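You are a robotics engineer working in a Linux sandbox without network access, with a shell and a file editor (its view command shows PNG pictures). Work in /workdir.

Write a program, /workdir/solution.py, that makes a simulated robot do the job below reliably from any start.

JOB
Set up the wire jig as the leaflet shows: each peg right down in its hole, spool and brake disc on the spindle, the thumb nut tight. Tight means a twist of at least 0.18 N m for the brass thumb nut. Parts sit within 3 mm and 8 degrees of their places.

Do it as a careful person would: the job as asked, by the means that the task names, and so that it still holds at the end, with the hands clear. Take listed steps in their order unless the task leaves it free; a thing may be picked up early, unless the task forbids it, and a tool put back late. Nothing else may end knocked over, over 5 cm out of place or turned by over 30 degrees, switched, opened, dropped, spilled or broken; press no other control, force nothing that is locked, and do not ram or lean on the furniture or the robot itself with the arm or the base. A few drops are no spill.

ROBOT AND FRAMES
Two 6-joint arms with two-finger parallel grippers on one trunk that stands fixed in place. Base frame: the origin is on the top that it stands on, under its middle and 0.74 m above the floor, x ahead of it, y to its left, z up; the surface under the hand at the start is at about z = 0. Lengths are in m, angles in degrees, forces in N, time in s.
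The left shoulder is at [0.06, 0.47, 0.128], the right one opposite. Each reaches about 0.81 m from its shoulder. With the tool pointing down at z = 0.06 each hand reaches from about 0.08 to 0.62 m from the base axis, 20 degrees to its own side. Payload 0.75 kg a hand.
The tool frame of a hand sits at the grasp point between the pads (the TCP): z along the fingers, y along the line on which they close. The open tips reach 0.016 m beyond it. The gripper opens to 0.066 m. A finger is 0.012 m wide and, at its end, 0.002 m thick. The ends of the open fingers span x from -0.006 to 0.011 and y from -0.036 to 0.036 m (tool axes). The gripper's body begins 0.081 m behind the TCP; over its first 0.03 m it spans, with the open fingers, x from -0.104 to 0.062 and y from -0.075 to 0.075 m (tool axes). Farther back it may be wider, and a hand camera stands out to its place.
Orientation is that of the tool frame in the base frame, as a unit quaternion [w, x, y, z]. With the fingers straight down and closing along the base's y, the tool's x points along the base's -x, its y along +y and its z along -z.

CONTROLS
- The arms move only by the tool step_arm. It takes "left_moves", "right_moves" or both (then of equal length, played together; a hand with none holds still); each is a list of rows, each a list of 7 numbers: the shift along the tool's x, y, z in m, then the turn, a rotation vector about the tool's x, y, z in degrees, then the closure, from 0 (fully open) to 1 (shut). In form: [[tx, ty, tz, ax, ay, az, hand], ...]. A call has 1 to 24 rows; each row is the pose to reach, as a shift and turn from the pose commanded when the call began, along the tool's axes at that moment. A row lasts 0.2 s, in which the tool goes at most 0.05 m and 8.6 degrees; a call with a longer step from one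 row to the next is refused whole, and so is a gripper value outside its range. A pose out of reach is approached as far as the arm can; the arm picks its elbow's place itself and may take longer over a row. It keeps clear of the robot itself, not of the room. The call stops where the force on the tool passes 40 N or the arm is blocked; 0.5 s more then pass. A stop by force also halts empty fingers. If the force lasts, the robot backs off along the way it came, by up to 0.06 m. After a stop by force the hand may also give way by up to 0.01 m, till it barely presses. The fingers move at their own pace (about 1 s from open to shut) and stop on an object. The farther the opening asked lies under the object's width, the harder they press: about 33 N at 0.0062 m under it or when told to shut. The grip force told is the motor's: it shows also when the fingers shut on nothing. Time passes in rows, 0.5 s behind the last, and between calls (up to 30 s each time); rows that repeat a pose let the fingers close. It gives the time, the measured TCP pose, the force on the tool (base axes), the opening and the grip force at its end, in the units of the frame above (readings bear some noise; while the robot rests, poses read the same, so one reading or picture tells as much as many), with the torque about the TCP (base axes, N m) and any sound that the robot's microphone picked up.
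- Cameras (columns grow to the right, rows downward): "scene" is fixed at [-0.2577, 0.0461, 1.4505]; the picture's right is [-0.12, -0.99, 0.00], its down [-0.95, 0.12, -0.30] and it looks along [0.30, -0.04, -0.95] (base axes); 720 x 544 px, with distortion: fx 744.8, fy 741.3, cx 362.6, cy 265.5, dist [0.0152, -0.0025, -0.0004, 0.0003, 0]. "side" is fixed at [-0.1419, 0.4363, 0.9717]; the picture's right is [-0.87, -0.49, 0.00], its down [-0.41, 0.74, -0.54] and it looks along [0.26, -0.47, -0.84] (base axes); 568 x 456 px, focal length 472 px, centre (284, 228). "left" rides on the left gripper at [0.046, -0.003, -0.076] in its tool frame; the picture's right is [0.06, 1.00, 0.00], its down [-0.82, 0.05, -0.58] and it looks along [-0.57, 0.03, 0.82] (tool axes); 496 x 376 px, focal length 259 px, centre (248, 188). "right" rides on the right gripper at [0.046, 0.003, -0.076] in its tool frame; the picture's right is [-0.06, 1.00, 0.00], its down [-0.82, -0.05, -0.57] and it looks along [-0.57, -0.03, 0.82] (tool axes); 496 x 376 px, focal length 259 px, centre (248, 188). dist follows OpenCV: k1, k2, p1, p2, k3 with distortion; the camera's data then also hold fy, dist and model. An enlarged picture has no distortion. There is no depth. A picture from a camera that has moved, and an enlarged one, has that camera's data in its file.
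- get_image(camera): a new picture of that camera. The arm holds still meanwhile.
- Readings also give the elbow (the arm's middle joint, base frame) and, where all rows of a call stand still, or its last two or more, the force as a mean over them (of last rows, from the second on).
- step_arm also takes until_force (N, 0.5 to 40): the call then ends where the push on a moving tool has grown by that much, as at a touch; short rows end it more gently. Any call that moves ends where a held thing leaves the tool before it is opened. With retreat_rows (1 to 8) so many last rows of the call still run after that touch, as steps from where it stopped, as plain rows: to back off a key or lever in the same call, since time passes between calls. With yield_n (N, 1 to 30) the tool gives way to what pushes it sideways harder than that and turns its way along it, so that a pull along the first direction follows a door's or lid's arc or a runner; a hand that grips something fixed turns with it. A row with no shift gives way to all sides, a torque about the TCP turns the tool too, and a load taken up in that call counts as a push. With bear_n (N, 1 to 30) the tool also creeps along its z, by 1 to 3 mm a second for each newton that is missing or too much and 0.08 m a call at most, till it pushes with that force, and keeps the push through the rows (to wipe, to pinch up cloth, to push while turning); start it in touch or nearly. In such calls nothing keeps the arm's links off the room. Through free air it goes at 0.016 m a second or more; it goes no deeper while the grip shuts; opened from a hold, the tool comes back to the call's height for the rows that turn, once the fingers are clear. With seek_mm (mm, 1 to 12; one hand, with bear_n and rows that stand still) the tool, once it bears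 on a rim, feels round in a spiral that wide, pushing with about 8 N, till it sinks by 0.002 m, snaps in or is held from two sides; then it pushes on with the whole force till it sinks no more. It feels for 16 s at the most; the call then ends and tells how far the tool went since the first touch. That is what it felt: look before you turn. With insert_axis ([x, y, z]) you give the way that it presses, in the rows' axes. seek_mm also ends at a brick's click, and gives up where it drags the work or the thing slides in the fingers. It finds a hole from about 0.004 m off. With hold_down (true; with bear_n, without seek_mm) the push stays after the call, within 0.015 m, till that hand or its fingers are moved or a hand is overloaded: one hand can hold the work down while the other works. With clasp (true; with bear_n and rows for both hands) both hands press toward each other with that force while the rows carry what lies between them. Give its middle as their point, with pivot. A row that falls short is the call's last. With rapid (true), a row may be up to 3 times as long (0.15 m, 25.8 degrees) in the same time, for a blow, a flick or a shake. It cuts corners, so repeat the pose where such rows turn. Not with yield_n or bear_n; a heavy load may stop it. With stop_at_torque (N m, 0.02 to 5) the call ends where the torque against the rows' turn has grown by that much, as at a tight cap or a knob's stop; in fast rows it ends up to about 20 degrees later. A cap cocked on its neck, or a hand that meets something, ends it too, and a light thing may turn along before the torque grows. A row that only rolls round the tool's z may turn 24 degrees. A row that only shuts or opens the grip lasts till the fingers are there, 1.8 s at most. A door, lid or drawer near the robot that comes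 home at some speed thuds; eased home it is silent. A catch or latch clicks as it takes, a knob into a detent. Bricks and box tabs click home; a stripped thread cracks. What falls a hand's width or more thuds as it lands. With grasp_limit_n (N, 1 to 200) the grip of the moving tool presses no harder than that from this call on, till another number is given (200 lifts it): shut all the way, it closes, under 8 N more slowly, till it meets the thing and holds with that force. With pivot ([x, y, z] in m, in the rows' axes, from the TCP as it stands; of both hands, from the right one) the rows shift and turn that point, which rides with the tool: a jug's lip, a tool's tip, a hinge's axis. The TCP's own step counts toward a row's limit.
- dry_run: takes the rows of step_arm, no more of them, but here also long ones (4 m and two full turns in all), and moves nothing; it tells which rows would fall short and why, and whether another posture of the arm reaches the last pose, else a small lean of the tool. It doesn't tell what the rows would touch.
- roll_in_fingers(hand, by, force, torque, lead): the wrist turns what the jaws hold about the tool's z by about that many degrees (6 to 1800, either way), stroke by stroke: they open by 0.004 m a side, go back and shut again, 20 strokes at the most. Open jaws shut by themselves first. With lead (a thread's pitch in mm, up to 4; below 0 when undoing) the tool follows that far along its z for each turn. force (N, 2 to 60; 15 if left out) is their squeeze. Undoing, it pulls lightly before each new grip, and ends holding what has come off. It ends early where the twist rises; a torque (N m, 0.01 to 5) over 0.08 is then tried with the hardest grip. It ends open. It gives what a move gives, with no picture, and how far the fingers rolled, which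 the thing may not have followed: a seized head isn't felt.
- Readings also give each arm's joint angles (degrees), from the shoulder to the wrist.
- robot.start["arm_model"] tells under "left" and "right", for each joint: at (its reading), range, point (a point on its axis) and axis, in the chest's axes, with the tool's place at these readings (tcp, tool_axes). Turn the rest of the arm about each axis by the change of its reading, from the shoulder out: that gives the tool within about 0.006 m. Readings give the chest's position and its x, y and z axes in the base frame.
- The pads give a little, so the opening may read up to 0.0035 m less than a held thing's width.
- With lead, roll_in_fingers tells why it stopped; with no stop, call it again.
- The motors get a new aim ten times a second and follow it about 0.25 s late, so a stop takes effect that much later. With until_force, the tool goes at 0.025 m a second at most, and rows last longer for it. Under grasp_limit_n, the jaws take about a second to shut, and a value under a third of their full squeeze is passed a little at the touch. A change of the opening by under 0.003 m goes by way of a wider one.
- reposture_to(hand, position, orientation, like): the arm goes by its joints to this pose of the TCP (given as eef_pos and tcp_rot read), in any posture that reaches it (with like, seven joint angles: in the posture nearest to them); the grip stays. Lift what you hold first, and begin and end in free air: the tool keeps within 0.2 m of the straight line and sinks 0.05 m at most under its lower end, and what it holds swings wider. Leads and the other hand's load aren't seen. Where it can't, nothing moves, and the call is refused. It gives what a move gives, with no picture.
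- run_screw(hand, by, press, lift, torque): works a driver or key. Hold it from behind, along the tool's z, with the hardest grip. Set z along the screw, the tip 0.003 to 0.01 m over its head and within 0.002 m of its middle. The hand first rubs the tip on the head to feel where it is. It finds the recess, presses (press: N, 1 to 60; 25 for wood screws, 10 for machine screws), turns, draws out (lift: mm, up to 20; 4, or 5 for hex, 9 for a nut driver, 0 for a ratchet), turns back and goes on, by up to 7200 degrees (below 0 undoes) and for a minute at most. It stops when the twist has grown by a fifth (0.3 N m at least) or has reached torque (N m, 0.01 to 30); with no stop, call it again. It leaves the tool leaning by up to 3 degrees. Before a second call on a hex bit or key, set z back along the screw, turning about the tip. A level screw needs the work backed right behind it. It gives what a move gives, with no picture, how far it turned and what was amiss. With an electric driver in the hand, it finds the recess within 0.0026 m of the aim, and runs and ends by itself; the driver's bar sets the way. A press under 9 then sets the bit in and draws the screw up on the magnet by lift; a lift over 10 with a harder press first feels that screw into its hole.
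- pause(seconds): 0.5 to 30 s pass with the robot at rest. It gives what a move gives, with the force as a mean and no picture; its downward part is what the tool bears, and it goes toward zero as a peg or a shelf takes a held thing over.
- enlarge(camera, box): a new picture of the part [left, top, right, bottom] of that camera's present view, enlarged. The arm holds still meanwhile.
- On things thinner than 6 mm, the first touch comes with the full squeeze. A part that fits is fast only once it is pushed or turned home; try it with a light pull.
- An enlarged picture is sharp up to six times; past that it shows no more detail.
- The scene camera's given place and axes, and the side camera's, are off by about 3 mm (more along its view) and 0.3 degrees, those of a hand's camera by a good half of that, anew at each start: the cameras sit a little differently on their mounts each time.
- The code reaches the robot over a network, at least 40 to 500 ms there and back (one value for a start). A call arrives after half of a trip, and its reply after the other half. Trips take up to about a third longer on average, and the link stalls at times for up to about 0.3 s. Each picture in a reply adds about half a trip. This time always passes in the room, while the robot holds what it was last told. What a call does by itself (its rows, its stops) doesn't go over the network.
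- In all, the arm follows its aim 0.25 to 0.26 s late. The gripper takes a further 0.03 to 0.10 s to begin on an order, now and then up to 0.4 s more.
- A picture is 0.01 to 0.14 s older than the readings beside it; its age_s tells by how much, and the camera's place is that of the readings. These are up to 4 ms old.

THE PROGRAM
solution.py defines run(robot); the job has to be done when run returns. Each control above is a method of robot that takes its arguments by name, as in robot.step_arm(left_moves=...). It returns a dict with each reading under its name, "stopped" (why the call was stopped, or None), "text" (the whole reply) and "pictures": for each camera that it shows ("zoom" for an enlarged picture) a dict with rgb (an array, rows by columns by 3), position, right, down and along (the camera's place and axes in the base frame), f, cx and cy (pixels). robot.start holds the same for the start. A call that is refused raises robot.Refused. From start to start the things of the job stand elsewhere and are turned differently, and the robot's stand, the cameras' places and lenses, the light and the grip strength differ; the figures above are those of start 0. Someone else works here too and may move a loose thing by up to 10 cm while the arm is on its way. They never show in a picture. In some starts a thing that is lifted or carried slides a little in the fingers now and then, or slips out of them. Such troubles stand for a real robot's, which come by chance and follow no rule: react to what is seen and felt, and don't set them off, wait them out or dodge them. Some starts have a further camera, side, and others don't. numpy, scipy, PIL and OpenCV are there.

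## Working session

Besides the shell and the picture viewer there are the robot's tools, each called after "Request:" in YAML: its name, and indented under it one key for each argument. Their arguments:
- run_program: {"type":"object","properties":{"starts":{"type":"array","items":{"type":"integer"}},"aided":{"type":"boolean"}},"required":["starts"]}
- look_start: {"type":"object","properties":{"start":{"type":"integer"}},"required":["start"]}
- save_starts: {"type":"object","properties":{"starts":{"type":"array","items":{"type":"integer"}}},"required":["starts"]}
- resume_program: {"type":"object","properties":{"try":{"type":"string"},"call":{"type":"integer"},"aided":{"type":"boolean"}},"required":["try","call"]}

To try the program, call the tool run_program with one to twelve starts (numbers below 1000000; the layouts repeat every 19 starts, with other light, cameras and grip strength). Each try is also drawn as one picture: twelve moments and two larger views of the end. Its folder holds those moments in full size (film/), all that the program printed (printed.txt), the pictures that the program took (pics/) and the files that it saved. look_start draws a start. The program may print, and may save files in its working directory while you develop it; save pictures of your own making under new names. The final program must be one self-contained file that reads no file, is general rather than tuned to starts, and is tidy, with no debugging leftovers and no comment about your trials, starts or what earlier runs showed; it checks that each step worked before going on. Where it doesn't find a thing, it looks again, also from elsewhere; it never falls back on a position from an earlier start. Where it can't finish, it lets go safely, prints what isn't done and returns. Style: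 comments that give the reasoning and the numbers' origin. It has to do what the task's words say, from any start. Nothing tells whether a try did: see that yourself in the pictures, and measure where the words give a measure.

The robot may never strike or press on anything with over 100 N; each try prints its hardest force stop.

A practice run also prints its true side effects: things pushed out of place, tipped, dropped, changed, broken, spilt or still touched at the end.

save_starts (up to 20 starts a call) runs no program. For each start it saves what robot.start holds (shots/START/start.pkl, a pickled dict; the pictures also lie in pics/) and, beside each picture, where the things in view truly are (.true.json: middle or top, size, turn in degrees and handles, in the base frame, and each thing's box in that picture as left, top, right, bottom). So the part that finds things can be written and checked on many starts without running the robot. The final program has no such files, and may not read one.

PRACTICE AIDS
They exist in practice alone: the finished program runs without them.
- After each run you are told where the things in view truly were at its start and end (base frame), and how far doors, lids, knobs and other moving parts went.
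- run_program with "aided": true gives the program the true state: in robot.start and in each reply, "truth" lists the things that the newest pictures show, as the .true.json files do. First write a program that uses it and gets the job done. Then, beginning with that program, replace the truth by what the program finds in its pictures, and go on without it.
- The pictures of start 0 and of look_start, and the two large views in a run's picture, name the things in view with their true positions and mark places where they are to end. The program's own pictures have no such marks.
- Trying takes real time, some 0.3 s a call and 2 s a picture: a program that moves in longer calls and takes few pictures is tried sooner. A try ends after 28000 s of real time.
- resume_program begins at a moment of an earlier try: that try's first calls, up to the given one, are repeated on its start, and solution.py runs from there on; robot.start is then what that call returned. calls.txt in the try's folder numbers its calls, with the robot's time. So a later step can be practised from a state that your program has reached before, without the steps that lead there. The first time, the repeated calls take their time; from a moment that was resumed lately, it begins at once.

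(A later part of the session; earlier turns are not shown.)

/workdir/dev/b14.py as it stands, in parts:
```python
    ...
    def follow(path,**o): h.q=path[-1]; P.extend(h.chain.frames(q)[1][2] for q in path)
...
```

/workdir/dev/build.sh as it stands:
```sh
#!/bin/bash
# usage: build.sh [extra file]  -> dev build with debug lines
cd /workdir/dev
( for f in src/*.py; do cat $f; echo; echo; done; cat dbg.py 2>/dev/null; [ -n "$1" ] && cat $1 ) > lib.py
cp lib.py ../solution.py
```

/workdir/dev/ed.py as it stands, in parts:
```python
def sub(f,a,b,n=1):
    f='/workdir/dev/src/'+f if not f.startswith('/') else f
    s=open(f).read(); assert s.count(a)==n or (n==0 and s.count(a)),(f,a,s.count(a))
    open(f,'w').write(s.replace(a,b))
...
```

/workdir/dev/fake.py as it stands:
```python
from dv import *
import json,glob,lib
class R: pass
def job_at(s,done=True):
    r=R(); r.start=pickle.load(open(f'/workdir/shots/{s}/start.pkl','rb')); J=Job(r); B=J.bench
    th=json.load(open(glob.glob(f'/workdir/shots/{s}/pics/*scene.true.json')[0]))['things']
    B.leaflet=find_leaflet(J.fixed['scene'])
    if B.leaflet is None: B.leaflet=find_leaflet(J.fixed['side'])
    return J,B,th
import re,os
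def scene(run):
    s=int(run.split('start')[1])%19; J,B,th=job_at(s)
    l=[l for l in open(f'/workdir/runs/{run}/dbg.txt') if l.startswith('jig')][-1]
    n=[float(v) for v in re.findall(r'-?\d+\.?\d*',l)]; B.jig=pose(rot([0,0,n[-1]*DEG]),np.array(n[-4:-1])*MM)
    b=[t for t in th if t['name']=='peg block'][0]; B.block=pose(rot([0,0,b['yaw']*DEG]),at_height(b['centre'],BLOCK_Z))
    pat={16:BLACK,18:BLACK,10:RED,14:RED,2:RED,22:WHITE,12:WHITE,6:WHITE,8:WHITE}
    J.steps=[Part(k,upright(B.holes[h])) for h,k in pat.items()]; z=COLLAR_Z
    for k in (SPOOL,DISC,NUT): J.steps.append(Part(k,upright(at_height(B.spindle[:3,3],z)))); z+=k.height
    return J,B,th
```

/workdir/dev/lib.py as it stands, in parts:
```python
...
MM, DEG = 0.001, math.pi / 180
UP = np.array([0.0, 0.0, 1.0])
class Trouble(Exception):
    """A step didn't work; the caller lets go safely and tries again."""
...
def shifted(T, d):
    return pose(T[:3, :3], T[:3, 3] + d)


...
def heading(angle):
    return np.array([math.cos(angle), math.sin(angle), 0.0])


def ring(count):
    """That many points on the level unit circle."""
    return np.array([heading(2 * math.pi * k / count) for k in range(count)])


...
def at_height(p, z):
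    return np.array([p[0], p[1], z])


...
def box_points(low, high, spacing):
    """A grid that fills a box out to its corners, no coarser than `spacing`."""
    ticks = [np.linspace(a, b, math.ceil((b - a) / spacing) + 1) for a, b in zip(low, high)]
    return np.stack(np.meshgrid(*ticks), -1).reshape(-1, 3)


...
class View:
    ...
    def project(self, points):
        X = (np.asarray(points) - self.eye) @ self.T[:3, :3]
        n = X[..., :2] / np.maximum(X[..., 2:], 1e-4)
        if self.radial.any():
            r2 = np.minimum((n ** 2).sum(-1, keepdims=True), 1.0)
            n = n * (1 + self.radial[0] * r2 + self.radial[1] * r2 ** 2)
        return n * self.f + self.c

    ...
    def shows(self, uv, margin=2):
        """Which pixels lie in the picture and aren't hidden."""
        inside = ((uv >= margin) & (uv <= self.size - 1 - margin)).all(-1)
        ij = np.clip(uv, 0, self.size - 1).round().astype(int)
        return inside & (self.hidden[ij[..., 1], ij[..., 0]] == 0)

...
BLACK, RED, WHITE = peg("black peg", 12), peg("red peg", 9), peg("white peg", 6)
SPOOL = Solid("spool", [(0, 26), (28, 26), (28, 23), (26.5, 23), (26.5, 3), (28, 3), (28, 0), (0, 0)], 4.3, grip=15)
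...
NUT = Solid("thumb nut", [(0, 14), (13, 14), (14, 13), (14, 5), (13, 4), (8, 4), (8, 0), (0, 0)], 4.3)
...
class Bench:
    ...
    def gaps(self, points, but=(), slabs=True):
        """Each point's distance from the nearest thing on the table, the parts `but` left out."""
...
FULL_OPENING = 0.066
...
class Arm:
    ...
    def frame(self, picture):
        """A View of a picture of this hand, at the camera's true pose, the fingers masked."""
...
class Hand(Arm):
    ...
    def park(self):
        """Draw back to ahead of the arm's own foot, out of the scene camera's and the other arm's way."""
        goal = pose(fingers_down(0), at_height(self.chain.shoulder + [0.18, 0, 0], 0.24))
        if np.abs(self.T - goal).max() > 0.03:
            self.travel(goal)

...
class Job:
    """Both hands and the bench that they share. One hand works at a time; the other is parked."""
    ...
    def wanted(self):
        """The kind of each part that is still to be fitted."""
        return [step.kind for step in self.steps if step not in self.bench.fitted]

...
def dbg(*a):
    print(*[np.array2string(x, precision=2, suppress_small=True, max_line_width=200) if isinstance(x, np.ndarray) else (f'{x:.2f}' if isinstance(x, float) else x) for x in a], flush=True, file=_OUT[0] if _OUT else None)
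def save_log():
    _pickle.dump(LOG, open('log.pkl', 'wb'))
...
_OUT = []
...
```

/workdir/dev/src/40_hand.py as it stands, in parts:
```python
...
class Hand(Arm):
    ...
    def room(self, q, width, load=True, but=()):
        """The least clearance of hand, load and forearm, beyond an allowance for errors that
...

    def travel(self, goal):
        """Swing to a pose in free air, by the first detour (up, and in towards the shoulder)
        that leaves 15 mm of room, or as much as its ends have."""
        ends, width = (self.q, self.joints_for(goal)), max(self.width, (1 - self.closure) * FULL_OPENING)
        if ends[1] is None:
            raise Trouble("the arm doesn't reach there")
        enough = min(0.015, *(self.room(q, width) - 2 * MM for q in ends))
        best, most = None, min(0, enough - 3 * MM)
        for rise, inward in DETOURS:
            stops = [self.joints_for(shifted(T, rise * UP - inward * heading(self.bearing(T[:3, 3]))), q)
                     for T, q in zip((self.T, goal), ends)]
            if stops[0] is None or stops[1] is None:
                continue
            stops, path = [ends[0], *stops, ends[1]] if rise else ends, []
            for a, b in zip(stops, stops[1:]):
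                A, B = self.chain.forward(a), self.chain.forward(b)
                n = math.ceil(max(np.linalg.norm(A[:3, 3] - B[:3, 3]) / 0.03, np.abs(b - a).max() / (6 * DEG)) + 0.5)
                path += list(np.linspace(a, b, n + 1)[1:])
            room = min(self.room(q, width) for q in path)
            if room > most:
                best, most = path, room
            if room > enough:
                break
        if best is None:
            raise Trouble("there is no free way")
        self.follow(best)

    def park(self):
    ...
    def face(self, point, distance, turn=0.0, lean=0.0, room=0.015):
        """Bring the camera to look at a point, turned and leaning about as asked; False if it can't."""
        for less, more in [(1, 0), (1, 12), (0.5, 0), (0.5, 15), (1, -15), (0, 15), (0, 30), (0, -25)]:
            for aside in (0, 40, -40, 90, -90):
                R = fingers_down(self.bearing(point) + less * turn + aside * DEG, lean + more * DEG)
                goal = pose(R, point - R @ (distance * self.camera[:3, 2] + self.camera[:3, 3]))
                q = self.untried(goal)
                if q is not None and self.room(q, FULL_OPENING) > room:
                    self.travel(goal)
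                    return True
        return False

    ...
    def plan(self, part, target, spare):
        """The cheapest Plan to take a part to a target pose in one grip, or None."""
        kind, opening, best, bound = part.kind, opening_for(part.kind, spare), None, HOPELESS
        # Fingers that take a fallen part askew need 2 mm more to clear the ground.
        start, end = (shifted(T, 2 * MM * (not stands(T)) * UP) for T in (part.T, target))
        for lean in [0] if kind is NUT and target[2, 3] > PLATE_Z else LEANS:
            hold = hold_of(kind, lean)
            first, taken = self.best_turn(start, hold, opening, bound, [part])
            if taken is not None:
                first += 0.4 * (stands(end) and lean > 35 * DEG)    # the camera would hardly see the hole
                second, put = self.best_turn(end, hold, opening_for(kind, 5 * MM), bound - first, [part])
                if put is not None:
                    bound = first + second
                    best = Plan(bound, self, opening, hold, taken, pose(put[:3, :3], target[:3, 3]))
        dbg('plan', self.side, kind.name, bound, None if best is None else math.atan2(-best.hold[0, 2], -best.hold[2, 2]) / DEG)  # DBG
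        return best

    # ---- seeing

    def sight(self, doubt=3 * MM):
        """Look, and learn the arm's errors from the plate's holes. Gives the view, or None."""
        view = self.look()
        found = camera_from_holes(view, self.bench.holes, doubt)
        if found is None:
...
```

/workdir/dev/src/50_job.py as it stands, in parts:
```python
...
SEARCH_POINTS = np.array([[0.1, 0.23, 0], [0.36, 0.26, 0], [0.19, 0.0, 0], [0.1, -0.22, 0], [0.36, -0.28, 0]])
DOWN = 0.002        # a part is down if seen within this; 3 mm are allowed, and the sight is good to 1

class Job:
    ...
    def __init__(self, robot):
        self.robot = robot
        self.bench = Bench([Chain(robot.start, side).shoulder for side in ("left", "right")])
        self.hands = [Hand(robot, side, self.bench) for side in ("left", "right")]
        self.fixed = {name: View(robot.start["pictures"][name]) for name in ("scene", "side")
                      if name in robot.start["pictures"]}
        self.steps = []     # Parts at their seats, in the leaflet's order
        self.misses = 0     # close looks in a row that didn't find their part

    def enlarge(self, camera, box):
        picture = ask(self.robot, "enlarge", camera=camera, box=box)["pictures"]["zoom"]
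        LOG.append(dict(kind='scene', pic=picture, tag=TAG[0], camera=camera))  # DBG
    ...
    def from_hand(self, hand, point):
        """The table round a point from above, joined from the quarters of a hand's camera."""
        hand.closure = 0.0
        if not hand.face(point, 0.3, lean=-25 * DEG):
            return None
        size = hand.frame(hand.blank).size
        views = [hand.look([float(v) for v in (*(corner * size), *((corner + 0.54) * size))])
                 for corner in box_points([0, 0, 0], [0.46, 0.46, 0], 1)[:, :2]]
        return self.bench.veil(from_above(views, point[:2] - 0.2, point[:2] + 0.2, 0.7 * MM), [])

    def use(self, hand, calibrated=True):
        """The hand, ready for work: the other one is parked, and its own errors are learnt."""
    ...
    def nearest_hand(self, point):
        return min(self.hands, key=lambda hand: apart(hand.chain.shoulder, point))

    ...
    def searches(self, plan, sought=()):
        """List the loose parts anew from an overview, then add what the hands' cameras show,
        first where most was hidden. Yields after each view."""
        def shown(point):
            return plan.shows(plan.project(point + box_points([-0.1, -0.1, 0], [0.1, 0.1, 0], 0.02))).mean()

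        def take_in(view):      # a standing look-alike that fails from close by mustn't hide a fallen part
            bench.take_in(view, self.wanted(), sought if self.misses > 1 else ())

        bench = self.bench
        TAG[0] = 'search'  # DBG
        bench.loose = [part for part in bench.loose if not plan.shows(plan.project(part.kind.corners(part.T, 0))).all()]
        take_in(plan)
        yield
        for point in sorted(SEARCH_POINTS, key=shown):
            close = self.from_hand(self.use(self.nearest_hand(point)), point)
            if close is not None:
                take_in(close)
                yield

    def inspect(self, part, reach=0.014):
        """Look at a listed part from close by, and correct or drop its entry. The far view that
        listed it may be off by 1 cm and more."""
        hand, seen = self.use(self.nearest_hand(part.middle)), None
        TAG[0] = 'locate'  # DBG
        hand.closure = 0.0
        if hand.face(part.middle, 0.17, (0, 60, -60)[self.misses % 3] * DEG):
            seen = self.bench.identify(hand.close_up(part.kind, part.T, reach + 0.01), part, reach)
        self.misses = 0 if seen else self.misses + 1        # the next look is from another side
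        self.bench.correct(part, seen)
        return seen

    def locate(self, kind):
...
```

View /tmp/m304b.png

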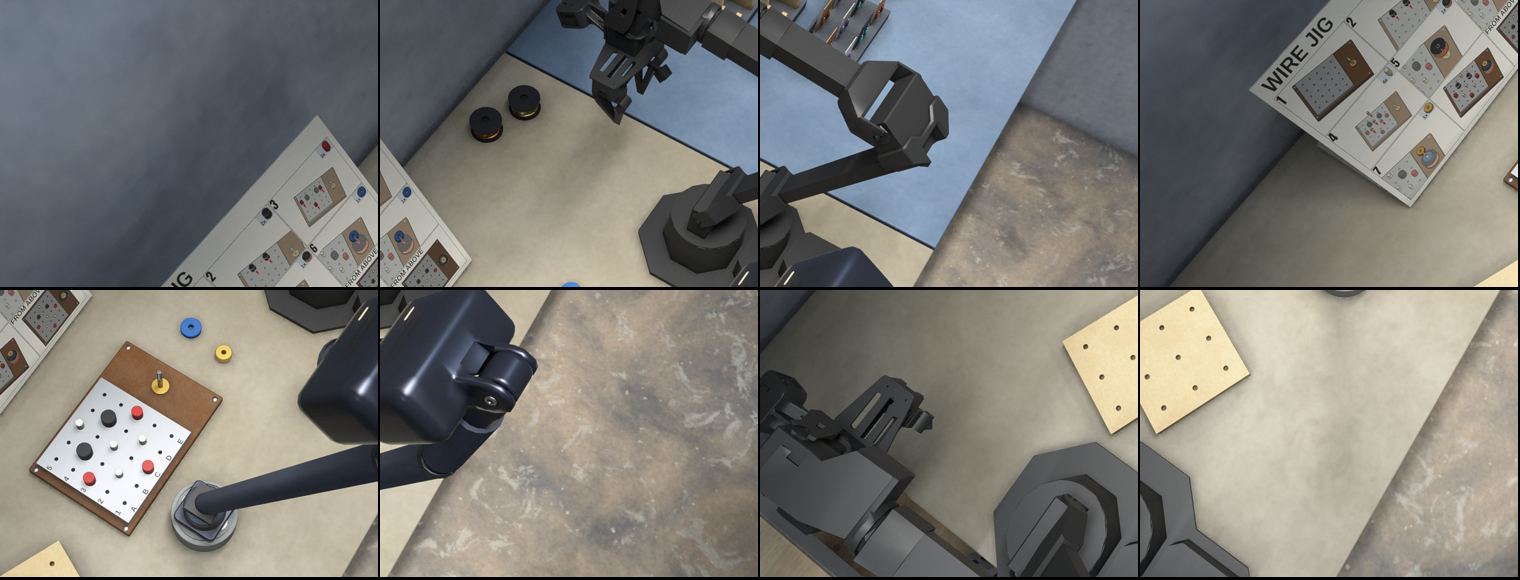

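```bash
cd /workdir/dev; cp -r src src_031; grep -n "SURE\b.*=\|LIKELY.*=" src/*.py | head -3; python3 - <<'E'
from ed import *
f='40_hand.py'
sub(f,'''    def travel(self, goal):
        """Swing to a pose in free air, by the first detour (up, and in towards the shoulder)
        that leaves 15 mm of room, or as much as its ends have."""''','''    def way_to(self, goal):
        """Joint readings that lead to a pose through free air, or None. The first detour (up, and
        in towards the shoulder) is taken that leaves 15 mm of room, or as much as its ends have."""''')
sub(f,'''        if best is None:
            raise Trouble("there is no free way")
        self.follow(best)
''','''        return best

    def travel(self, goal):
        path = self.way_to(goal)
        if path is None:
            raise Trouble("there is no free way")
        self.follow(path)
''')
sub(f,'''                if q is not None and self.room(q, FULL_OPENING) > room:
                    self.travel(goal)
''','''                if q is not None and self.room(q, FULL_OPENING) > room and (path := self.way_to(goal)):
                    self.follow(path)
''')
f='50_job.py'
sub(f,'''DOWN = 0.002 ''','''SIDES = np.radians([0, 60, -60])    # a look that found nothing is repeated with the hand turned
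DOWN = 0.002 ''')
sub(f,'''        self.misses = 0     # close looks in a row that didn't find their part
''','''        self.misses = 0     # close looks in a row that didn't find their part
        self.missed = {}    # for a kind of part, the first place where a listed one didn't show
        self.rounds = 0     # searches of the whole table that were in vain
''')
sub(f,'''        if not hand.face(point, 0.3, lean=-25 * DEG):''','''        if not hand.face(point, 0.3, SIDES[self.rounds % 3], -25 * DEG):''')
sub(f,'''        """List the loose parts anew from an overview, then add what the hands' cameras show,
        first where most was hidden. Yields after each view."""''','''        """List the loose parts anew from an overview, then add what the hands' cameras show: first
        where a `sought` kind went missing, as it is moved by 10 cm at most, then where most was
        hidden. Yields after each view."""''')
sub(f,'''        for point in sorted(SEARCH_POINTS, key=shown):
            close = self.from_hand(self.use(self.nearest_hand(point)), point)
            if close is not None:
                take_in(close)
                yield
''','''        for point in [self.missed[kind] for kind in sought if kind in self.missed] + sorted(SEARCH_POINTS, key=shown):
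            close = self.from_hand(self.use(self.nearest_hand(point)), point)
            if close is not None:
                take_in(close)
                yield
        self.rounds += 1
''')
sub(f,'''(0, 60, -60)[self.misses % 3] * DEG''','''SIDES[self.misses % 3]''')
sub(f,'''        self.misses = 0 if seen else self.misses + 1        # the next look is from another side
''','''        self.misses = 0 if seen else self.misses + 1
        if not seen:
            self.missed.setdefault(part.kind, at_height(part.middle, 0))
''')
E
./build.sh run.py; cat b14.py; grep -n "def shows" -A8 src/*.py; grep -n "def from_above" -A28 src/*.py
```

```text
src/22_solid.py:95:WORTH_A_LOOK, LIKELY, SURE = 0.36, 0.45, 0.55
src/50_job.py:193:        if not self.bench.lacking(self.wanted(), LIKELY) and (seen := best_listed(1)):
from fake import *
lib._OUT.append(open('/dev/null','w'))
for run in sys.argv[1:]:
    J,B,th=scene(run); h=J.hands[0]
    def follow(path,**o): h.q=path[-1]; P.extend(h.chain.frames(q)[1][2] for q in path)
    h.follow=follow; out=[]
    for t in th:
        if 'peg' in t['name'] and 'block' not in t['name']:
            for turn in (0,60,-60):
                P=[]; h.park(); ok=h.face(np.array(t['centre']),.17,turn*DEG); P=np.array(P)
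                out.append(f"{ok*1}:{box_gap(P,np.eye(4),*SHELF).min()*1e3:.0f}")
    print(run,*out)
src/20_view.py:37:    def shows(self, uv, margin=2):
src/20_view.py-38-        """Which pixels lie in the picture and aren't hidden."""
src/20_view.py-39-        inside = ((uv >= margin) & (uv <= self.size - 1 - margin)).all(-1)
src/20_view.py-40-        ij = np.clip(uv, 0, self.size - 1).round().astype(int)
src/20_view.py-41-        return inside & (self.hidden[ij[..., 1], ij[..., 0]] == 0)
src/20_view.py-42-
src/20_view.py-43-    def hide(self, points):
src/20_view.py-44-        """Mark what lies behind the convex body of these points."""
src/20_view.py-45-        points = points[(points - self.eye) @ self.T[:3, 2] > 0.02]
src/20_view.py:70:def from_above(views, low, high, step):
src/20_view.py-71-    """Views of one fixed camera, joined and redrawn as if it looked straight down. A level
src/20_view.py-72-    circle is then a circle of one size wherever it lies; a pixel is `step` wide on the table."""
src/20_view.py-73-    eye = views[0].eye
src/20_view.py-74-    w, h = (round((high[k] - low[k]) / step) for k in (0, 1))
src/20_view.py-75-    plan = View(dict(rgb=np.zeros((h, w, 3), np.float32), f=eye[2] / step, position=eye,
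src/20_view.py-76-                     cx=(eye[0] - low[0]) / step, cy=(high[1] - eye[1]) / step,
src/20_view.py-77-                     right=[1, 0, 0], down=[0, -1, 0], along=[0, 0, -1]))
src/20_view.py-78-    table, seen = plan.on_level(plan.pixels(), 0.0), np.zeros((h, w), bool)
src/20_view.py-79-    for view in views:
src/20_view.py-80-        uv = view.project(table)
src/20_view.py-81-        part, rgb = view.shows(uv), view.sample(uv)
src/20_view.py-82-        both = part & seen
src/20_view.py-83-        if both.sum() > 500:    # each picture has an exposure of its own
src/20_view.py-84-            rgb *= np.median((plan.rgb[both] + 1) / (rgb[both] + 1), axis=0)
src/20_view.py-85-        plan.rgb[part] = rgb[part]
src/20_view.py-86-        seen |= part
src/20_view.py-87-    plan.hidden[~seen] = 1
src/20_view.py-88-    return plan
```

```bash
cd /workdir/dev; cat > b16.py <<'E'
from fake import *
lib._OUT.append(open('/dev/null','w'))
run=sys.argv[1]
J,B,th=scene(run)
for h in J.hands:
    h.follow=(lambda h:lambda path,**o: setattr(h,'q',path[-1]))(h)
def seen_by(point,side,pts,r):
    h=J.nearest_hand(point); h.park()
    if not h.face(point,0.3,side,-25*DEG): return None
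    v=h.frame(h.blank)
    ok=np.ones(len(pts),bool)
    for d in r*ring(8):
        ok&=v.shows(v.project(pts+d+0.01*UP))&(np.abs(pts+d-point)[:,:2].max(1)<0.2)
    return ok
G=box_points([-0.1,-0.55,0],[0.58,0.55,0],0.01); G=G[B.gaps(G+0.012*UP)>0.02]
gen=[np.any([s for p in SEARCH_POINTS if (s:=seen_by(p,side,G,0.02)) is not None],0) for side in SIDES]
print('general',[g.mean().round(2) for g in gen],np.any(gen,0).mean())
for t in th:
    if t['name'] in('jig wire spool','brake disc','brass thumb nut','large black peg'):
        p=at_height(t['centre'],0); near=np.linalg.norm(G-p,axis=1)<0.1
        S=[seen_by(p,side,G,0.02) for side in SIDES]; S=[np.zeros(len(G),bool) if s is None else s for s in S]
        print(t['name'],p.round(2),[s[near].mean().round(2) for s in S],'general',gen[0][near].mean().round(2),'round1',(S[0]|gen[0])[near].mean().round(2),'all',np.any(S+gen,0)[near].mean().round(2))
E
for r in 032_start304 026_start225 029_start237; do python3 b16.py $r 2>&1 | sed 's/np.float64//g'; done
```

```text
general [(0.41), (0.53), (0.51)] 0.6719963453631795
large black peg [0.14 0.29 0.  ] [(0.69), (0.98), (0.91)] general 0.96 round1 1.0 all 1.0
large black peg [0.15 0.18 0.  ] [(0.83), (0.93), (0.87)] general 0.87 round1 0.94 all 1.0
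jig wire spool [ 0.02 -0.22  0.  ] [(0.89), (0.92), (0.9)] general 0.53 round1 0.95 all 1.0
brake disc [ 0.2  -0.26  0.  ] [(0.89), (0.88), (0.94)] general 0.84 round1 1.0 all 1.0
brass thumb nut [ 0.12 -0.25  0.  ] [(0.87), (0.91), (0.92)] general 0.94 round1 1.0 all 1.0
general [(0.38), (0.43), (0.43)] 0.5720319099014547
large black peg [0.12 0.26 0.  ] [(0.73), (0.75), (0.85)] general 0.87 round1 0.92 all 1.0
large black peg [0.15 0.15 0.  ] [(0.67), (1.0), (0.83)] general 0.84 round1 0.84 all 1.0
jig wire spool [ 0.11 -0.24  0.  ] [(0.87), (0.91), (0.92)] general 0.83 round1 0.92 all 1.0
brake disc [ 0.34 -0.33  0.  ] [(0.92), (0.84), (0.91)] general 0.84 round1 1.0 all 1.0
brass thumb nut [ 0.04 -0.3   0.  ] [(0.87), (0.93), (0.94)] general 0.83 round1 1.0 all 1.0
general [(0.44), (0.52), (0.5)] 0.6755574989068649
large black peg [0.29 0.27 0.  ] [(0.74), (0.75), (0.83)] general 0.99 round1 0.99 all 1.0
large black peg [0.36 0.19 0.  ] [(0.81), (0.85), (0.89)] general 0.96 round1 1.0 all 1.0
jig wire spool [ 0.1  -0.26  0.  ] [(0.88), (0.93), (0.92)] general 0.88 round1 0.94 all 1.0
brake disc [ 0.28 -0.25  0.  ] [(0.9), (0.88), (0.93)] general 0.84 round1 1.0 all 1.0
brass thumb nut [ 0.32 -0.35  0.  ] [(0.9), (0.89), (0.9)] general 0.82 round1 0.99 all 1.0
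```

```bash
cd /workdir/dev; cat x_drop.py; cat > x_move.py <<'E'
_run = run
_locate, _overview, _done = Job.locate, Job.overview, set()
_rng = np.random.default_rng()
def locate(self, kind):
    if kind in (BLACK, WHITE, SPOOL, NUT) and kind not in _done and self.wanted().count(kind) == 1:
        _done.add(kind)
        for p in self.bench.loose:
            if p.kind is kind:
                d = heading(_rng.uniform(0, 6.28)) * 0.095
                p.T = shifted(p.T, d); dbg('MOVE', kind.name, p.middle * 1e3, d * 1e3)
    return _locate(self, kind)
def overview(self, camera='scene'):
    plan = _overview(self, camera)
    if self.steps and _done:
        plan.hidden[:] = 1; plan.hidden[:40, :40] = 0
    return plan
Job.locate, Job.overview = locate, overview
def run(robot):
  _done.clear(); _OUT[:] = [open('dbg.txt','w')]
  try: _run(robot)
  finally: save_log()
E
./build.sh x_move.py; python3 -c "import lib"; grep -n "def search" -A26 src/23_edges.py
```

```text
_run = run
def run(robot):
  _OUT.append(open('dbg.txt','w'))
  dice=np.random.default_rng(int(abs(robot.start['left_eef_pos'][0])*1e4)+SEED)
  chosen=set(dice.choice(9,2,replace=False).tolist())|{int(dice.integers(9,12))}
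  dbg('drops',sorted(chosen)); old=Hand.follow
  def follow(h,path,free=True,**o):
    n=len(h.bench.fitted)
    if h.held is not None and n in chosen and TAG[0]=='thread' and len(path)>3:
        chosen.discard(n); k=int(dice.integers(1,len(path)-1)); old(h,path[:k],free)
        h.closure=max(0,1-(h.width+.008)/FULL_OPENING); old(h,path[k:k+3],free); h.grip(0)
        dbg('DROP',h.held.kind.name,h.T[:3,3]*1e3); raise Trouble('dropped (test)')
    old(h,path,free,**o)
  Hand.follow=follow
  try: _run(robot)
  finally: save_log()
SEED=1
67:    def search(self, shape, poses, allowed, most):
68-        """In a view from above: the best places for the shape, turned and raised as in one of
69-        `poses`, where the mask `allowed` is set."""
70-        view = self.view
71-        near = [cv2.convertScaleAbs(np.clip(1 - far / (1.25 * self.slack), 0, 1), alpha=255) for far in self.far]
72-        (w, h), best, which = view.size, np.zeros(allowed.shape, np.float32), np.zeros(allowed.shape, np.uint8)
73-        for k, T in enumerate(poses):
74-            T = shifted(T, at_height(view.eye - apply(T, shape.middle), 0))     # right under the camera
75-            points, ways = self.trace(shape, T)
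76-            offsets = (view.project(apply(T, points)) - view.c).round().astype(int)
77-            marks = np.unique(np.c_[offsets, ways], axis=0)
78-            # Edges along the shape and across it are summed apart, and both must be there.
79-            across = (marks[:, 2] - np.bincount(marks[:, 2]).argmax() + 3) % 12 // 6
80-            total = np.zeros((2, h, w), np.uint16)
81-            for (dx, dy, way), group in zip(marks, across):
82-                total[group, max(-dy, 0):h - max(dy, 0), max(-dx, 0):w - max(dx, 0)] += \
83-                    near[way][max(dy, 0):h - max(-dy, 0), max(dx, 0):w - max(-dx, 0)]
84-            score = total.prod(0, dtype=np.float32) / np.float32(np.bincount(across).prod())
85-            which[score > best] = k
86-            best = np.maximum(best, score)
87-        best[~allowed], found = 0, []
88-        for _ in range(most):
89-            _, top, _, (j, i) = cv2.minMaxLoc(best)
90-            if top > 0:
91-                T = poses[which[i, j]]
92-                middle = apply(T, shape.middle)
93-                found.append(shifted(T, view.on_level([j, i], middle[2]) - middle))
```

Request:
run_program:
  starts: [380,383,387,391,394,396]

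```text
start 380: the program ran to its end; ended at 838 s after 617 calls; force stops 0; side effects: none; picture: runs/033_start380/film.png
truly, at the start (base frame, m): large black peg middle [0.145, 0.293, 0.025], turned -115.0 degrees; large black peg middle [0.149, 0.181, 0.025], turned -115.0 degrees; medium red peg middle [0.078, 0.268, 0.025], turned -115.0 degrees; medium red peg middle [0.19, 0.272, 0.025], turned -115.0 degrees; medium red peg middle [0.103, 0.202, 0.025], turned -115.0 degrees; small white peg middle [0.099, 0.314, 0.025], turned -115.0 degrees; small white peg middle [0.169, 0.227, 0.025], turned -115.0 degrees; small white peg middle [0.058, 0.223, 0.025], turned -115.0 degrees; small white peg middle [0.124, 0.248, 0.025], turned -115.0 degrees; jig wire spool middle [0.017, -0.218, 0.013], turned -88.0 degrees; brake disc middle [0.195, -0.263, 0.005], turned 74.0 degrees; brass thumb nut middle [0.122, -0.251, 0.007], turned 94.0 degrees; brass wire spool middle [0.48, -0.545, 0.013], turned -90.0 degrees; copper wire spool middle [0.51, -0.465, 0.013], turned -90.0 degrees; peg block middle [0.124, 0.248, 0.011], turned -115.0 degrees
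truly, at the end (base frame, m): large black peg middle [0.207, 0.017, 0.03], turned -130.0 degrees; large black peg middle [0.207, -0.047, 0.03], turned -117.0 degrees; medium red peg middle [0.175, -0.079, 0.03], turned -99.0 degrees; medium red peg middle [0.175, 0.049, 0.03], turned -129.0 degrees; medium red peg middle [0.111, -0.015, 0.03], turned -132.0 degrees; small white peg middle [0.143, -0.047, 0.03], turned -116.0 degrees; small white peg middle [0.239, -0.015, 0.03], turned -130.0 degrees; small white peg middle [0.143, 0.017, 0.03], turned -99.0 degrees; small white peg middle [0.175, -0.015, 0.03], turned -114.0 degrees; jig wire spool middle [0.175, -0.143, 0.031], turned -119.0 degrees; brake disc middle [0.175, -0.143, 0.049], turned 90.0 degrees; brass thumb nut middle [0.175, -0.143, 0.061], turned 74.0 degrees; peg block middle [0.125, 0.247, 0.011], turned -114.0 degrees; brass wire spool middle [0.48, -0.545, 0.013], turned -90.0 degrees; copper wire spool middle [0.51, -0.465, 0.013], turned -90.0 degrees
All parts are seen in their places, and the thumb nut is tight.

start 383: the program ran to its end; ended at 1221 s after 719 calls; force stops 0; side effects: none; picture: runs/033_start383/film.png
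truly, at the start (base frame, m): large black peg middle [0.329, 0.305, 0.025], turned -78.0 degrees; large black peg middle [0.399, 0.217, 0.025], turned -78.0 degrees; medium red peg middle [0.29, 0.245, 0.025], turned -78.0 degrees; medium red peg middle [0.378, 0.315, 0.025], turned -78.0 degrees; medium red peg middle [0.35, 0.207, 0.025], turned -78.0 degrees; small white peg middle [0.28, 0.294, 0.025], turned -78.0 degrees; small white peg middle [0.388, 0.266, 0.025], turned -78.0 degrees; small white peg middle [0.322, 0.139, 0.006], turned 11.0 degrees; small white peg middle [0.339, 0.256, 0.025], turned -78.0 degrees; jig wire spool middle [0.198, -0.316, 0.013], turned 34.0 degrees; brake disc middle [0.368, -0.321, 0.005], turned 31.0 degrees; brass thumb nut middle [0.208, -0.432, 0.007], turned -78.0 degrees; leaflet middle [0.543, -0.059, 0.133], turned -90.0 degrees; peg block middle [0.339, 0.256, 0.011], turned -78.0 degrees
truly, at the end (base frame, m): large black peg middle [0.307, 0.017, 0.03], turned -108.0 degrees; large black peg middle [0.307, -0.047, 0.03], turned -108.0 degrees; medium red peg middle [0.275, -0.079, 0.03], turned -107.0 degrees; medium red peg middle [0.275, 0.049, 0.03], turned -108.0 degrees; medium red peg middle [0.211, -0.015, 0.03], turned -107.0 degrees; small white peg middle [0.275, -0.015, 0.03], turned -86.0 degrees; small white peg middle [0.243, 0.017, 0.03], turned -124.0 degrees; small white peg middle [0.339, -0.015, 0.03], turned -64.0 degrees; small white peg middle [0.243, -0.047, 0.03], turned -108.0 degrees; jig wire spool middle [0.275, -0.143, 0.031], turned 49.0 degrees; brake disc middle [0.275, -0.143, 0.049], turned 61.0 degrees; brass thumb nut middle [0.275, -0.143, 0.061], turned -55.0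 degrees; peg block middle [0.339, 0.255, 0.011], turned -78.0 degrees; brass wire spool middle [0.58, -0.545, 0.013], turned -90.0 degrees; copper wire spool middle [0.61, -0.465, 0.013], turned -90.0 degrees
Trouble: the white peg has shifted too far in the fingers.
Trouble: the arm doesn't reach there.
Trouble: the arm doesn't reach there.
All parts are seen in their places, and the thumb nut is tight.

start 387: the program ran to its end; ended at 866 s after 595 calls; force stops 0; side effects: none; picture: runs/033_start387/film.png
truly, at the start (base frame, m): large black peg middle [0.287, 0.302, 0.025], turned -96.0 degrees; large black peg middle [0.327, 0.198, 0.025], turned -96.0 degrees; medium red peg middle [0.232, 0.257, 0.025], turned -96.0 degrees; medium red peg middle [0.337, 0.297, 0.025], turned -96.0 degrees; medium red peg middle [0.277, 0.202, 0.025], turned -96.0 degrees; small white peg middle [0.237, 0.307, 0.025], turned -96.0 degrees; small white peg middle [0.332, 0.247, 0.025], turned -96.0 degrees; small white peg middle [0.227, 0.207, 0.025], turned -96.0 degrees; small white peg middle [0.282, 0.252, 0.025], turned -96.0 degrees; jig wire spool middle [0.067, -0.308, 0.013], turned -156.0 degrees; brake disc middle [0.35, -0.297, 0.005], turned 87.0 degrees; brass thumb nut middle [0.222, -0.239, 0.007], turned 116.0 degrees; brass wire spool middle [0.48, -0.495, 0.013], turned -90.0 degrees; copper wire spool middle [0.51, -0.415, 0.013], turned -90.0 degrees; peg block middle [0.282, 0.252, 0.011], turned -96.0 degrees; leaflet middle [0.479, 0.015, 0.133], turned -90.0 degrees
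truly, at the end (base frame, m): large black peg middle [0.207, 0.067, 0.03], turned -141.0 degrees; large black peg middle [0.207, 0.003, 0.03], turned -124.0 degrees; medium red peg middle [0.111, 0.035, 0.03], turned -139.0 degrees; medium red peg middle [0.175, -0.029, 0.03], turned -141.0 degrees; medium red peg middle [0.175, 0.099, 0.03], turned -123.0 degrees; small white peg middle [0.143, 0.003, 0.03], turned -125.0 degrees; small white peg middle [0.239, 0.035, 0.03], turned -125.0 degrees; small white peg middle [0.143, 0.067, 0.03], turned -111.0 degrees; small white peg middle [0.175, 0.035, 0.03], turned -126.0 degrees; jig wire spool middle [0.175, -0.093, 0.031], turned -172.0 degrees; brake disc middle [0.175, -0.093, 0.049], turned 121.0 degrees; brass thumb nut middle [0.175, -0.093, 0.061], turned 113.0 degrees; peg block middle [0.282, 0.252, 0.011], turned -96.0 degrees; brass wire spool middle [0.48, -0.495, 0.013], turned -90.0 degrees; copper wire spool middle [0.51, -0.415, 0.013], turned -90.0 degrees
All parts are seen in their places, and the thumb nut is tight.

start 391: the program ran to its end; ended at 789 s after 596 calls; force stops 0; side effects: none; picture: runs/033_start391/film.png
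truly, at the start (base frame, m): large black peg middle [0.328, 0.331, 0.025], turned -104.0 degrees; large black peg middle [0.351, 0.221, 0.025], turned -104.0 degrees; medium red peg middle [0.267, 0.295, 0.025], turned -104.0 degrees; medium red peg middle [0.376, 0.318, 0.025], turned -104.0 degrees; medium red peg middle [0.303, 0.234, 0.025], turned -104.0 degrees; small white peg middle [0.28, 0.343, 0.025], turned -104.0 degrees; small white peg middle [0.364, 0.27, 0.025], turned -104.0 degrees; small white peg middle [0.255, 0.246, 0.025], turned -104.0 degrees; small white peg middle [0.316, 0.282, 0.025], turned -104.0 degrees; jig wire spool middle [0.117, -0.165, 0.013], turned -97.0 degrees; brake disc middle [0.288, -0.238, 0.005], turned -57.0 degrees; brass thumb nut middle [0.194, -0.308, 0.007], turned -162.0 degrees; brass wire spool middle [0.53, -0.495, 0.013], turned -90.0 degrees; copper wire spool middle [0.56, -0.415, 0.013], turned -90.0 degrees; peg block middle [0.316, 0.282, 0.011], turned -104.0 degrees
truly, at the end (base frame, m): large black peg middle [0.257, 0.003, 0.03], turned -135.0 degrees; large black peg middle [0.257, 0.067, 0.03], turned -120.0 degrees; medium red peg middle [0.225, 0.099, 0.03], turned -120.0 degrees; medium red peg middle [0.161, 0.035, 0.03], turned -150.0 degrees; medium red peg middle [0.225, -0.029, 0.03], turned -134.0 degrees; small white peg middle [0.193, 0.067, 0.03], turned -155.0 degrees; small white peg middle [0.289, 0.035, 0.03], turned -134.0 degrees; small white peg middle [0.225, 0.035, 0.03], turned -135.0 degrees; small white peg middle [0.193, 0.003, 0.03], turned -150.0 degrees; jig wire spool middle [0.225, -0.093, 0.031], turned -111.0 degrees; brake disc middle [0.225, -0.093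, 0.049], turned -42.0 degrees; brass thumb nut middle [0.225, -0.093, 0.061], turned -157.0 degrees; peg block middle [0.315, 0.282, 0.011], turned -104.0 degrees; brass wire spool middle [0.53, -0.495, 0.013], turned -90.0 degrees; copper wire spool middle [0.56, -0.415, 0.013], turned -90.0 degrees
All parts are seen in their places, and the thumb nut is tight.

start 394: the program ran to its end; ended at 787 s after 582 calls; force stops 0; side effects: none; picture: runs/033_start394/film.png
truly, at the start (base frame, m): large black peg middle [0.147, 0.326, 0.025], turned -71.0 degrees; large black peg middle [0.227, 0.247, 0.025], turned -71.0 degrees; medium red peg middle [0.116, 0.262, 0.025], turned -71.0 degrees; medium red peg middle [0.195, 0.342, 0.025], turned -71.0 degrees; medium red peg middle [0.179, 0.231, 0.025], turned -71.0 degrees; small white peg middle [0.1, 0.31, 0.025], turned -71.0 degrees; small white peg middle [0.211, 0.294, 0.025], turned -71.0 degrees; small white peg middle [0.132, 0.215, 0.025], turned -71.0 degrees; small white peg middle [0.163, 0.278, 0.025], turned -71.0 degrees; jig wire spool middle [0.112, -0.267, 0.013], turned -90.0 degrees; brake disc middle [0.337, -0.284, 0.005], turned -75.0 degrees; brass thumb nut middle [0.24, -0.27, 0.007], turned -70.0 degrees; brass wire spool middle [0.48, -0.495, 0.013], turned -90.0 degrees; copper wire spool middle [0.51, -0.415, 0.013], turned -90.0 degrees; peg block middle [0.163, 0.278, 0.011], turned -71.0 degrees; leaflet middle [0.405, 0.035, 0.133], turned -87.0 degrees
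truly, at the end (base frame, m): large black peg middle [0.207, 0.003, 0.03], turned -85.0 degrees; large black peg middle [0.207, 0.067, 0.03], turned -86.0 degrees; medium red peg middle [0.111, 0.035, 0.03], turned -84.0 degrees; medium red peg middle [0.175, -0.029, 0.03], turned -102.0 degrees; medium red peg middle [0.175, 0.099, 0.03], turned -85.0 degrees; small white peg middle [0.239, 0.035, 0.03], turned -54.0 degrees; small white peg middle [0.143, 0.067, 0.03], turned -102.0 degrees; small white peg middle [0.143, 0.003, 0.03], turned -71.0 degrees; small white peg middle [0.175, 0.035, 0.03], turned -86.0 degrees; jig wire spool middle [0.175, -0.093, 0.031], turned -90.0 degrees; brake disc middle [0.175, -0.093, 0.049], turned -30.0 degrees; brass thumb nut middle [0.175, -0.093, 0.061], turned -59.0 degrees; peg block middle [0.163, 0.279, 0.011], turned -71.0 degrees; brass wire spool middle [0.48, -0.495, 0.013], turned -90.0 degrees; copper wire spool middle [0.51, -0.415, 0.013], turned -90.0 degrees; brown earring card middle [0.131, -0.843, 0.039], turned -90.0 degrees
All parts are seen in their places, and the thumb nut is tight.

start 396: the program ran to its end; ended at 828 s after 601 calls; force stops 0; side effects: none; picture: runs/033_start396/film.png
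truly, at the start (base frame, m): large black peg middle [0.12, 0.26, 0.025], turned -102.0 degrees; large black peg middle [0.149, 0.152, 0.025], turned -102.0 degrees; medium red peg middle [0.061, 0.221, 0.025], turned -102.0 degrees; medium red peg middle [0.169, 0.25, 0.025], turned -102.0 degrees; medium red peg middle [0.1, 0.162, 0.025], turned -102.0 degrees; small white peg middle [0.071, 0.27, 0.025], turned -102.0 degrees; small white peg middle [0.159, 0.201, 0.025], turned -102.0 degrees; small white peg middle [0.051, 0.172, 0.025], turned -102.0 degrees; small white peg middle [0.11, 0.211, 0.025], turned -102.0 degrees; jig wire spool middle [0.113, -0.245, 0.013], turned -93.0 degrees; brake disc middle [0.344, -0.333, 0.005], turned 61.0 degrees; brass thumb nut middle [0.042, -0.303, 0.007], turned -139.0 degrees; brass wire spool middle [0.48, -0.545, 0.013], turned -90.0 degrees; copper wire spool middle [0.51, -0.465, 0.013], turned -90.0 degrees; peg block middle [0.11, 0.211, 0.011], turned -102.0 degrees; leaflet middle [0.388, -0.078, 0.133], turned -89.0 degrees
truly, at the end (base frame, m): large black peg middle [0.207, 0.017, 0.03], turned -101.0 degrees; large black peg middle [0.207, -0.047, 0.03], turned -101.0 degrees; medium red peg middle [0.111, -0.015, 0.03], turned -102.0 degrees; medium red peg middle [0.175, -0.079, 0.03], turned -118.0 degrees; medium red peg middle [0.175, 0.049, 0.03], turned -102.0 degrees; small white peg middle [0.239, -0.015, 0.03], turned -85.0 degrees; small white peg middle [0.175, -0.015, 0.03], turned -102.0 degrees; small white peg middle [0.143, -0.047, 0.03], turned -85.0 degrees; small white peg middle [0.143, 0.017, 0.03], turned -102.0 degrees; jig wire spool middle [0.175, -0.143, 0.031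], turned -93.0 degrees; brake disc middle [0.175, -0.143, 0.049], turned -134.0 degrees; brass thumb nut middle [0.175, -0.143, 0.061], turned -174.0 degrees; brass wire spool middle [0.48, -0.545, 0.013], turned -90.0 degrees; copper wire spool middle [0.51, -0.465, 0.013], turned -90.0 degrees; peg block middle [0.11, 0.211, 0.011], turned -102.0 degrees; leaflet middle [0.388, -0.078, 0.133], turned -89.0 degrees
All parts are seen in their places, and the thumb nut is tight.
```

```bash
cd /workdir; n=$(grep -n "TROUBLE" runs/033_start383/dbg.txt | head -1 | cut -d: -f1); sed -n "$((n-32)),$((n+75))p" runs/033_start383/dbg.txt | grep -v "9.00 None" | cut -c1-170
```

```text
block 0.31 [368.38  -0.17  21.  ]
block 0.16 [264.23  78.44  21.  ]
loose spo0.79(204,-325,1) bra0.68(373,-329,1) thu0.62(213,-440,1) whi0.56(328,126,0)
identify white peg [0.6  0.21 0.1  0.12 0.15 0.43 0.29 0.1  0.15 0.6  0.32] [-0.57 -0.46  0.  ] 0.00 6.00
plan left white peg 4.18 -50.00
plan left white peg 4.02 -50.00
plan right white peg 3.06 -50.00
plan left white peg 3.79 -50.00
plan right white peg 3.28 -50.00
plan left white peg 4.45 -50.00
plan left white peg 4.18 -50.00
plan right white peg 3.49 -50.00
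plan left white peg 4.14 -50.00
plan right white peg 3.30 -50.00
plan left white peg 4.64 -50.00
plan right white peg 3.28 -50.00
plan left white peg 4.05 -50.00
plan right white peg 3.47 -50.00
sight [ 4.93 -2.24 -1.27] [-0.03 -0.02 -0.03]
sight [-0.73 -0.17  0.53] [-0.03 -0.01  0.08]
sight [ 0.49 -0.66  0.01] [ 0.1  -0.1  -0.07]
sight [ 0.34  0.02 -0.28] [ 0.16 -0.01 -0.15]
sight [-0.31  0.38 -0.08] [-0.14  0.13 -0.04]
errors right [ 0.62 -0.34  0.07 -1.66 -1.15  1.17] [ 1.8  -6.74 -0.75]
refit 0.68 [-0.18  0.69  0.  ]
at grasp [-0.21 -0.75 -0.8 ]
sight none
hold 0.55 [ 2.7   0.19 -0.4 ] -47.89 10.90
TROUBLE the white peg has shifted too far in the fingers 
TROUBLE the arm doesn't reach there 
TROUBLE the arm doesn't reach there 
== white peg 1 595.30
sight [-0.32 -0.06 -0.31] [-0.28 -0.06 -0.25]
seated white peg 0.00 [0. 0. 0.] 0.06 [-0.8  -0.64  9.07] True 608.30
sight [-0.07  0.07  0.06] [-0.03  0.07  0.06]
seated white peg 0.00 [-0.61  0.05 -1.  ] 0.02 [ 0.18 -0.77  8.77] True 614.20
loose spo0.79(204,-325,1) bra0.68(373,-329,1) thu0.62(213,-440,1)
block 0.52 [292.55 -10.7   21.  ]
block 0.22 [368.62  95.31  21.  ]
block 0.27 [368.63 -37.23  21.  ]
block 0.18 [265.67  81.43  21.  ]
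loose spo0.79(204,-325,1) bra0.68(373,-329,1) thu0.62(213,-440,1) whi0.39(203,52,0)
identify white peg [0.16 0.09 0.14 0.09 0.34 0.09 0.22 0.09 0.19 0.12 0.12 0.05] [-2.23  7.6  -0.  ] 0.00 32.00
block 0.25 [253.24 133.66  21.  ]
block 0.12 [167.89 164.3   21.  ]
block 0.11 [ 91.53 279.11  21.  ]
block 0.13 [214.55 357.9   21.  ]
loose spo0.79(204,-325,1) bra0.68(373,-329,1) thu0.62(213,-440,1)
block 0.96 [344.16 246.8   21.  ]
block 0.15 [501.74 225.98  21.  ]
block 0.12 [420.84 263.    21.  ]
block 0.10 [327.98 324.12  21.  ]
loose spo0.79(204,-325,1) bra0.68(373,-329,1) thu0.62(213,-440,1)
block 0.46 [262.9  -10.56  21.  ]
block 0.27 [ 269.22 -110.68   21.  ]
block 0.20 [298.31  88.5   21.  ]
block 0.16 [354.3   -2.12  21.  ]
loose spo0.79(204,-325,1) bra0.68(373,-329,1) whi0.63(229,-63,0) thu0.62(213,-440,1)
identify white peg [0.45 0.1  0.15 0.13 0.   0.44 0.39 0.13 0.16 0.29 0.23 0.24] [-0.87  0.29  0.  ] 0.00 32.00
plan left white peg 1.08 -90.00
plan left white peg 3.96 -50.00
plan left white peg 3.57 -50.00
plan left white peg 0.83 -90.00
plan left white peg 3.64 -45.00
plan left white peg 3.32 -50.00
plan left white peg 0.58 -90.00
plan left white peg 3.37 -40.00
plan left white peg 4.29 -40.00
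plan left white peg 2.98 -40.00
plan left white peg 0.59 -90.00
plan left white peg 3.38 -40.00
```

```bash
cd /workdir; for s in 380 387 391 394 396; do echo $s; grep "MOVE\|^== \(spool\|thumb\|brake\)" runs/033_start$s/dbg.txt | cut -c1-100 | tr '\n' ';'; echo; grep "tight" runs/033_start$s/dbg.txt | tr '\n' ';'; echo; done; cat dev/mv.py
```

```text
380
MOVE black peg [217.49 250.42  30.  ] [69.34 64.94  0.  ];MOVE white peg [100.78 166.42  30.  ] [-69.74 -64.51   0.  ];== spool 0 483.30;MOVE spool [  36.74 -307.45   13.  ] [ 21.01 -92.65   0.  ];== brake disc 0 554.40;== thumb nut 0 588.40;MOVE thumb nut [  94.39 -156.69    7.  ] [-27.33  90.99   0.  ];
tight 0 0.26 14.17 26.30 -0.03;
387
MOVE black peg [330.41  96.27  30.  ] [  0.98 -94.99   0.  ];MOVE white peg [340.38 146.6   30.  ] [  7.   -94.74   0.  ];== spool 0 433.00;MOVE spool [ 153.84 -361.15   13.  ] [ 82.65 -46.85   0.  ];== brake disc 0 548.90;== thumb nut 0 585.60;MOVE thumb nut [ 149.23 -301.2     7.  ] [-76.37 -56.5    0.  ];
not tight 0 0.26 26.10 0.21;not tight 1 0.26 26.10 0.40;tight 2 0.24 4.13 26.10 -0.08;
391
MOVE black peg [421.28 334.13  30.  ] [94.51  9.61  0.  ];MOVE white peg [429.77 328.41  30.  ] [67.73 66.61  0.  ];== spool 0 414.10;MOVE spool [ 112.47 -267.38   13.  ] [ -4.97 -94.87   0.  ];== brake disc 0 504.50;== thumb nut 0 536.00;MOVE thumb nut [ 165.94 -225.12    7.  ] [-28.59  90.6    0.  ];
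not tight 0 0.26 26.50 0.22;not tight 1 0.26 26.50 0.28;tight 2 0.24 6.74 26.50 -0.18;
394
MOVE black peg [173.72 416.92  30.  ] [26.36 91.27  0.  ];MOVE white peg [158.26 233.72  30.  ] [ 57.83 -75.37   0.  ];== spool 0 428.80;MOVE spool [  99.08 -363.1    13.  ] [-14.74 -93.85   0.  ];== brake disc 0 517.30;== thumb nut 0 551.50;MOVE thumb nut [ 327.9  -231.03    7.  ] [85.59 41.21  0.  ];
tight 0 0.26 0.93 26.30 -0.05;
396
MOVE black peg [247.09 135.28  30.  ] [ 94.09 -13.12   0.  ];MOVE white peg [ 13.25 338.54  30.  ] [-61.07  72.77   0.  ];MOVE white peg [141.38 462.53  30.  ] [-22.02 -92.41   0.  ];== spool 0 438.50;MOVE spool [  79.8  -160.82   13.  ] [-37.05  87.48   0.  ];== brake disc 0 533.10;== thumb nut 0 581.90;MOVE thumb nut [ -23.71 -241.82    7.  ] [-69.18  65.11   0.  ];
tight 0 0.26 14.84 26.20 -0.04;
from dv import *
L=[e for e in load(sys.argv[1]) if e['kind']=='move']; t0,t1=float(sys.argv[2]),float(sys.argv[3])
for e in L:
    r=e['r']; s=e['side']
    if t0<=r['time']<=t1:
        print(f"{r['time']:.1f} {e['tag']} n{len(e['aims'])} {e['options'] or ''} tcp",e['T'][:3,3]*1e3,'q',np.round(e['q']/DEG,1),'aim-q',np.round((e['aims'][-1]-e['q'])/DEG,1),'w%.1f g%.0f'%(r[s+'_grip_width']*1e3,r[s+'_finger_force']),'F',r[s+'_contact_force'],'tz',r[s+'_ft_torque'][2],(r['stopped'] or '')[:60])
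```

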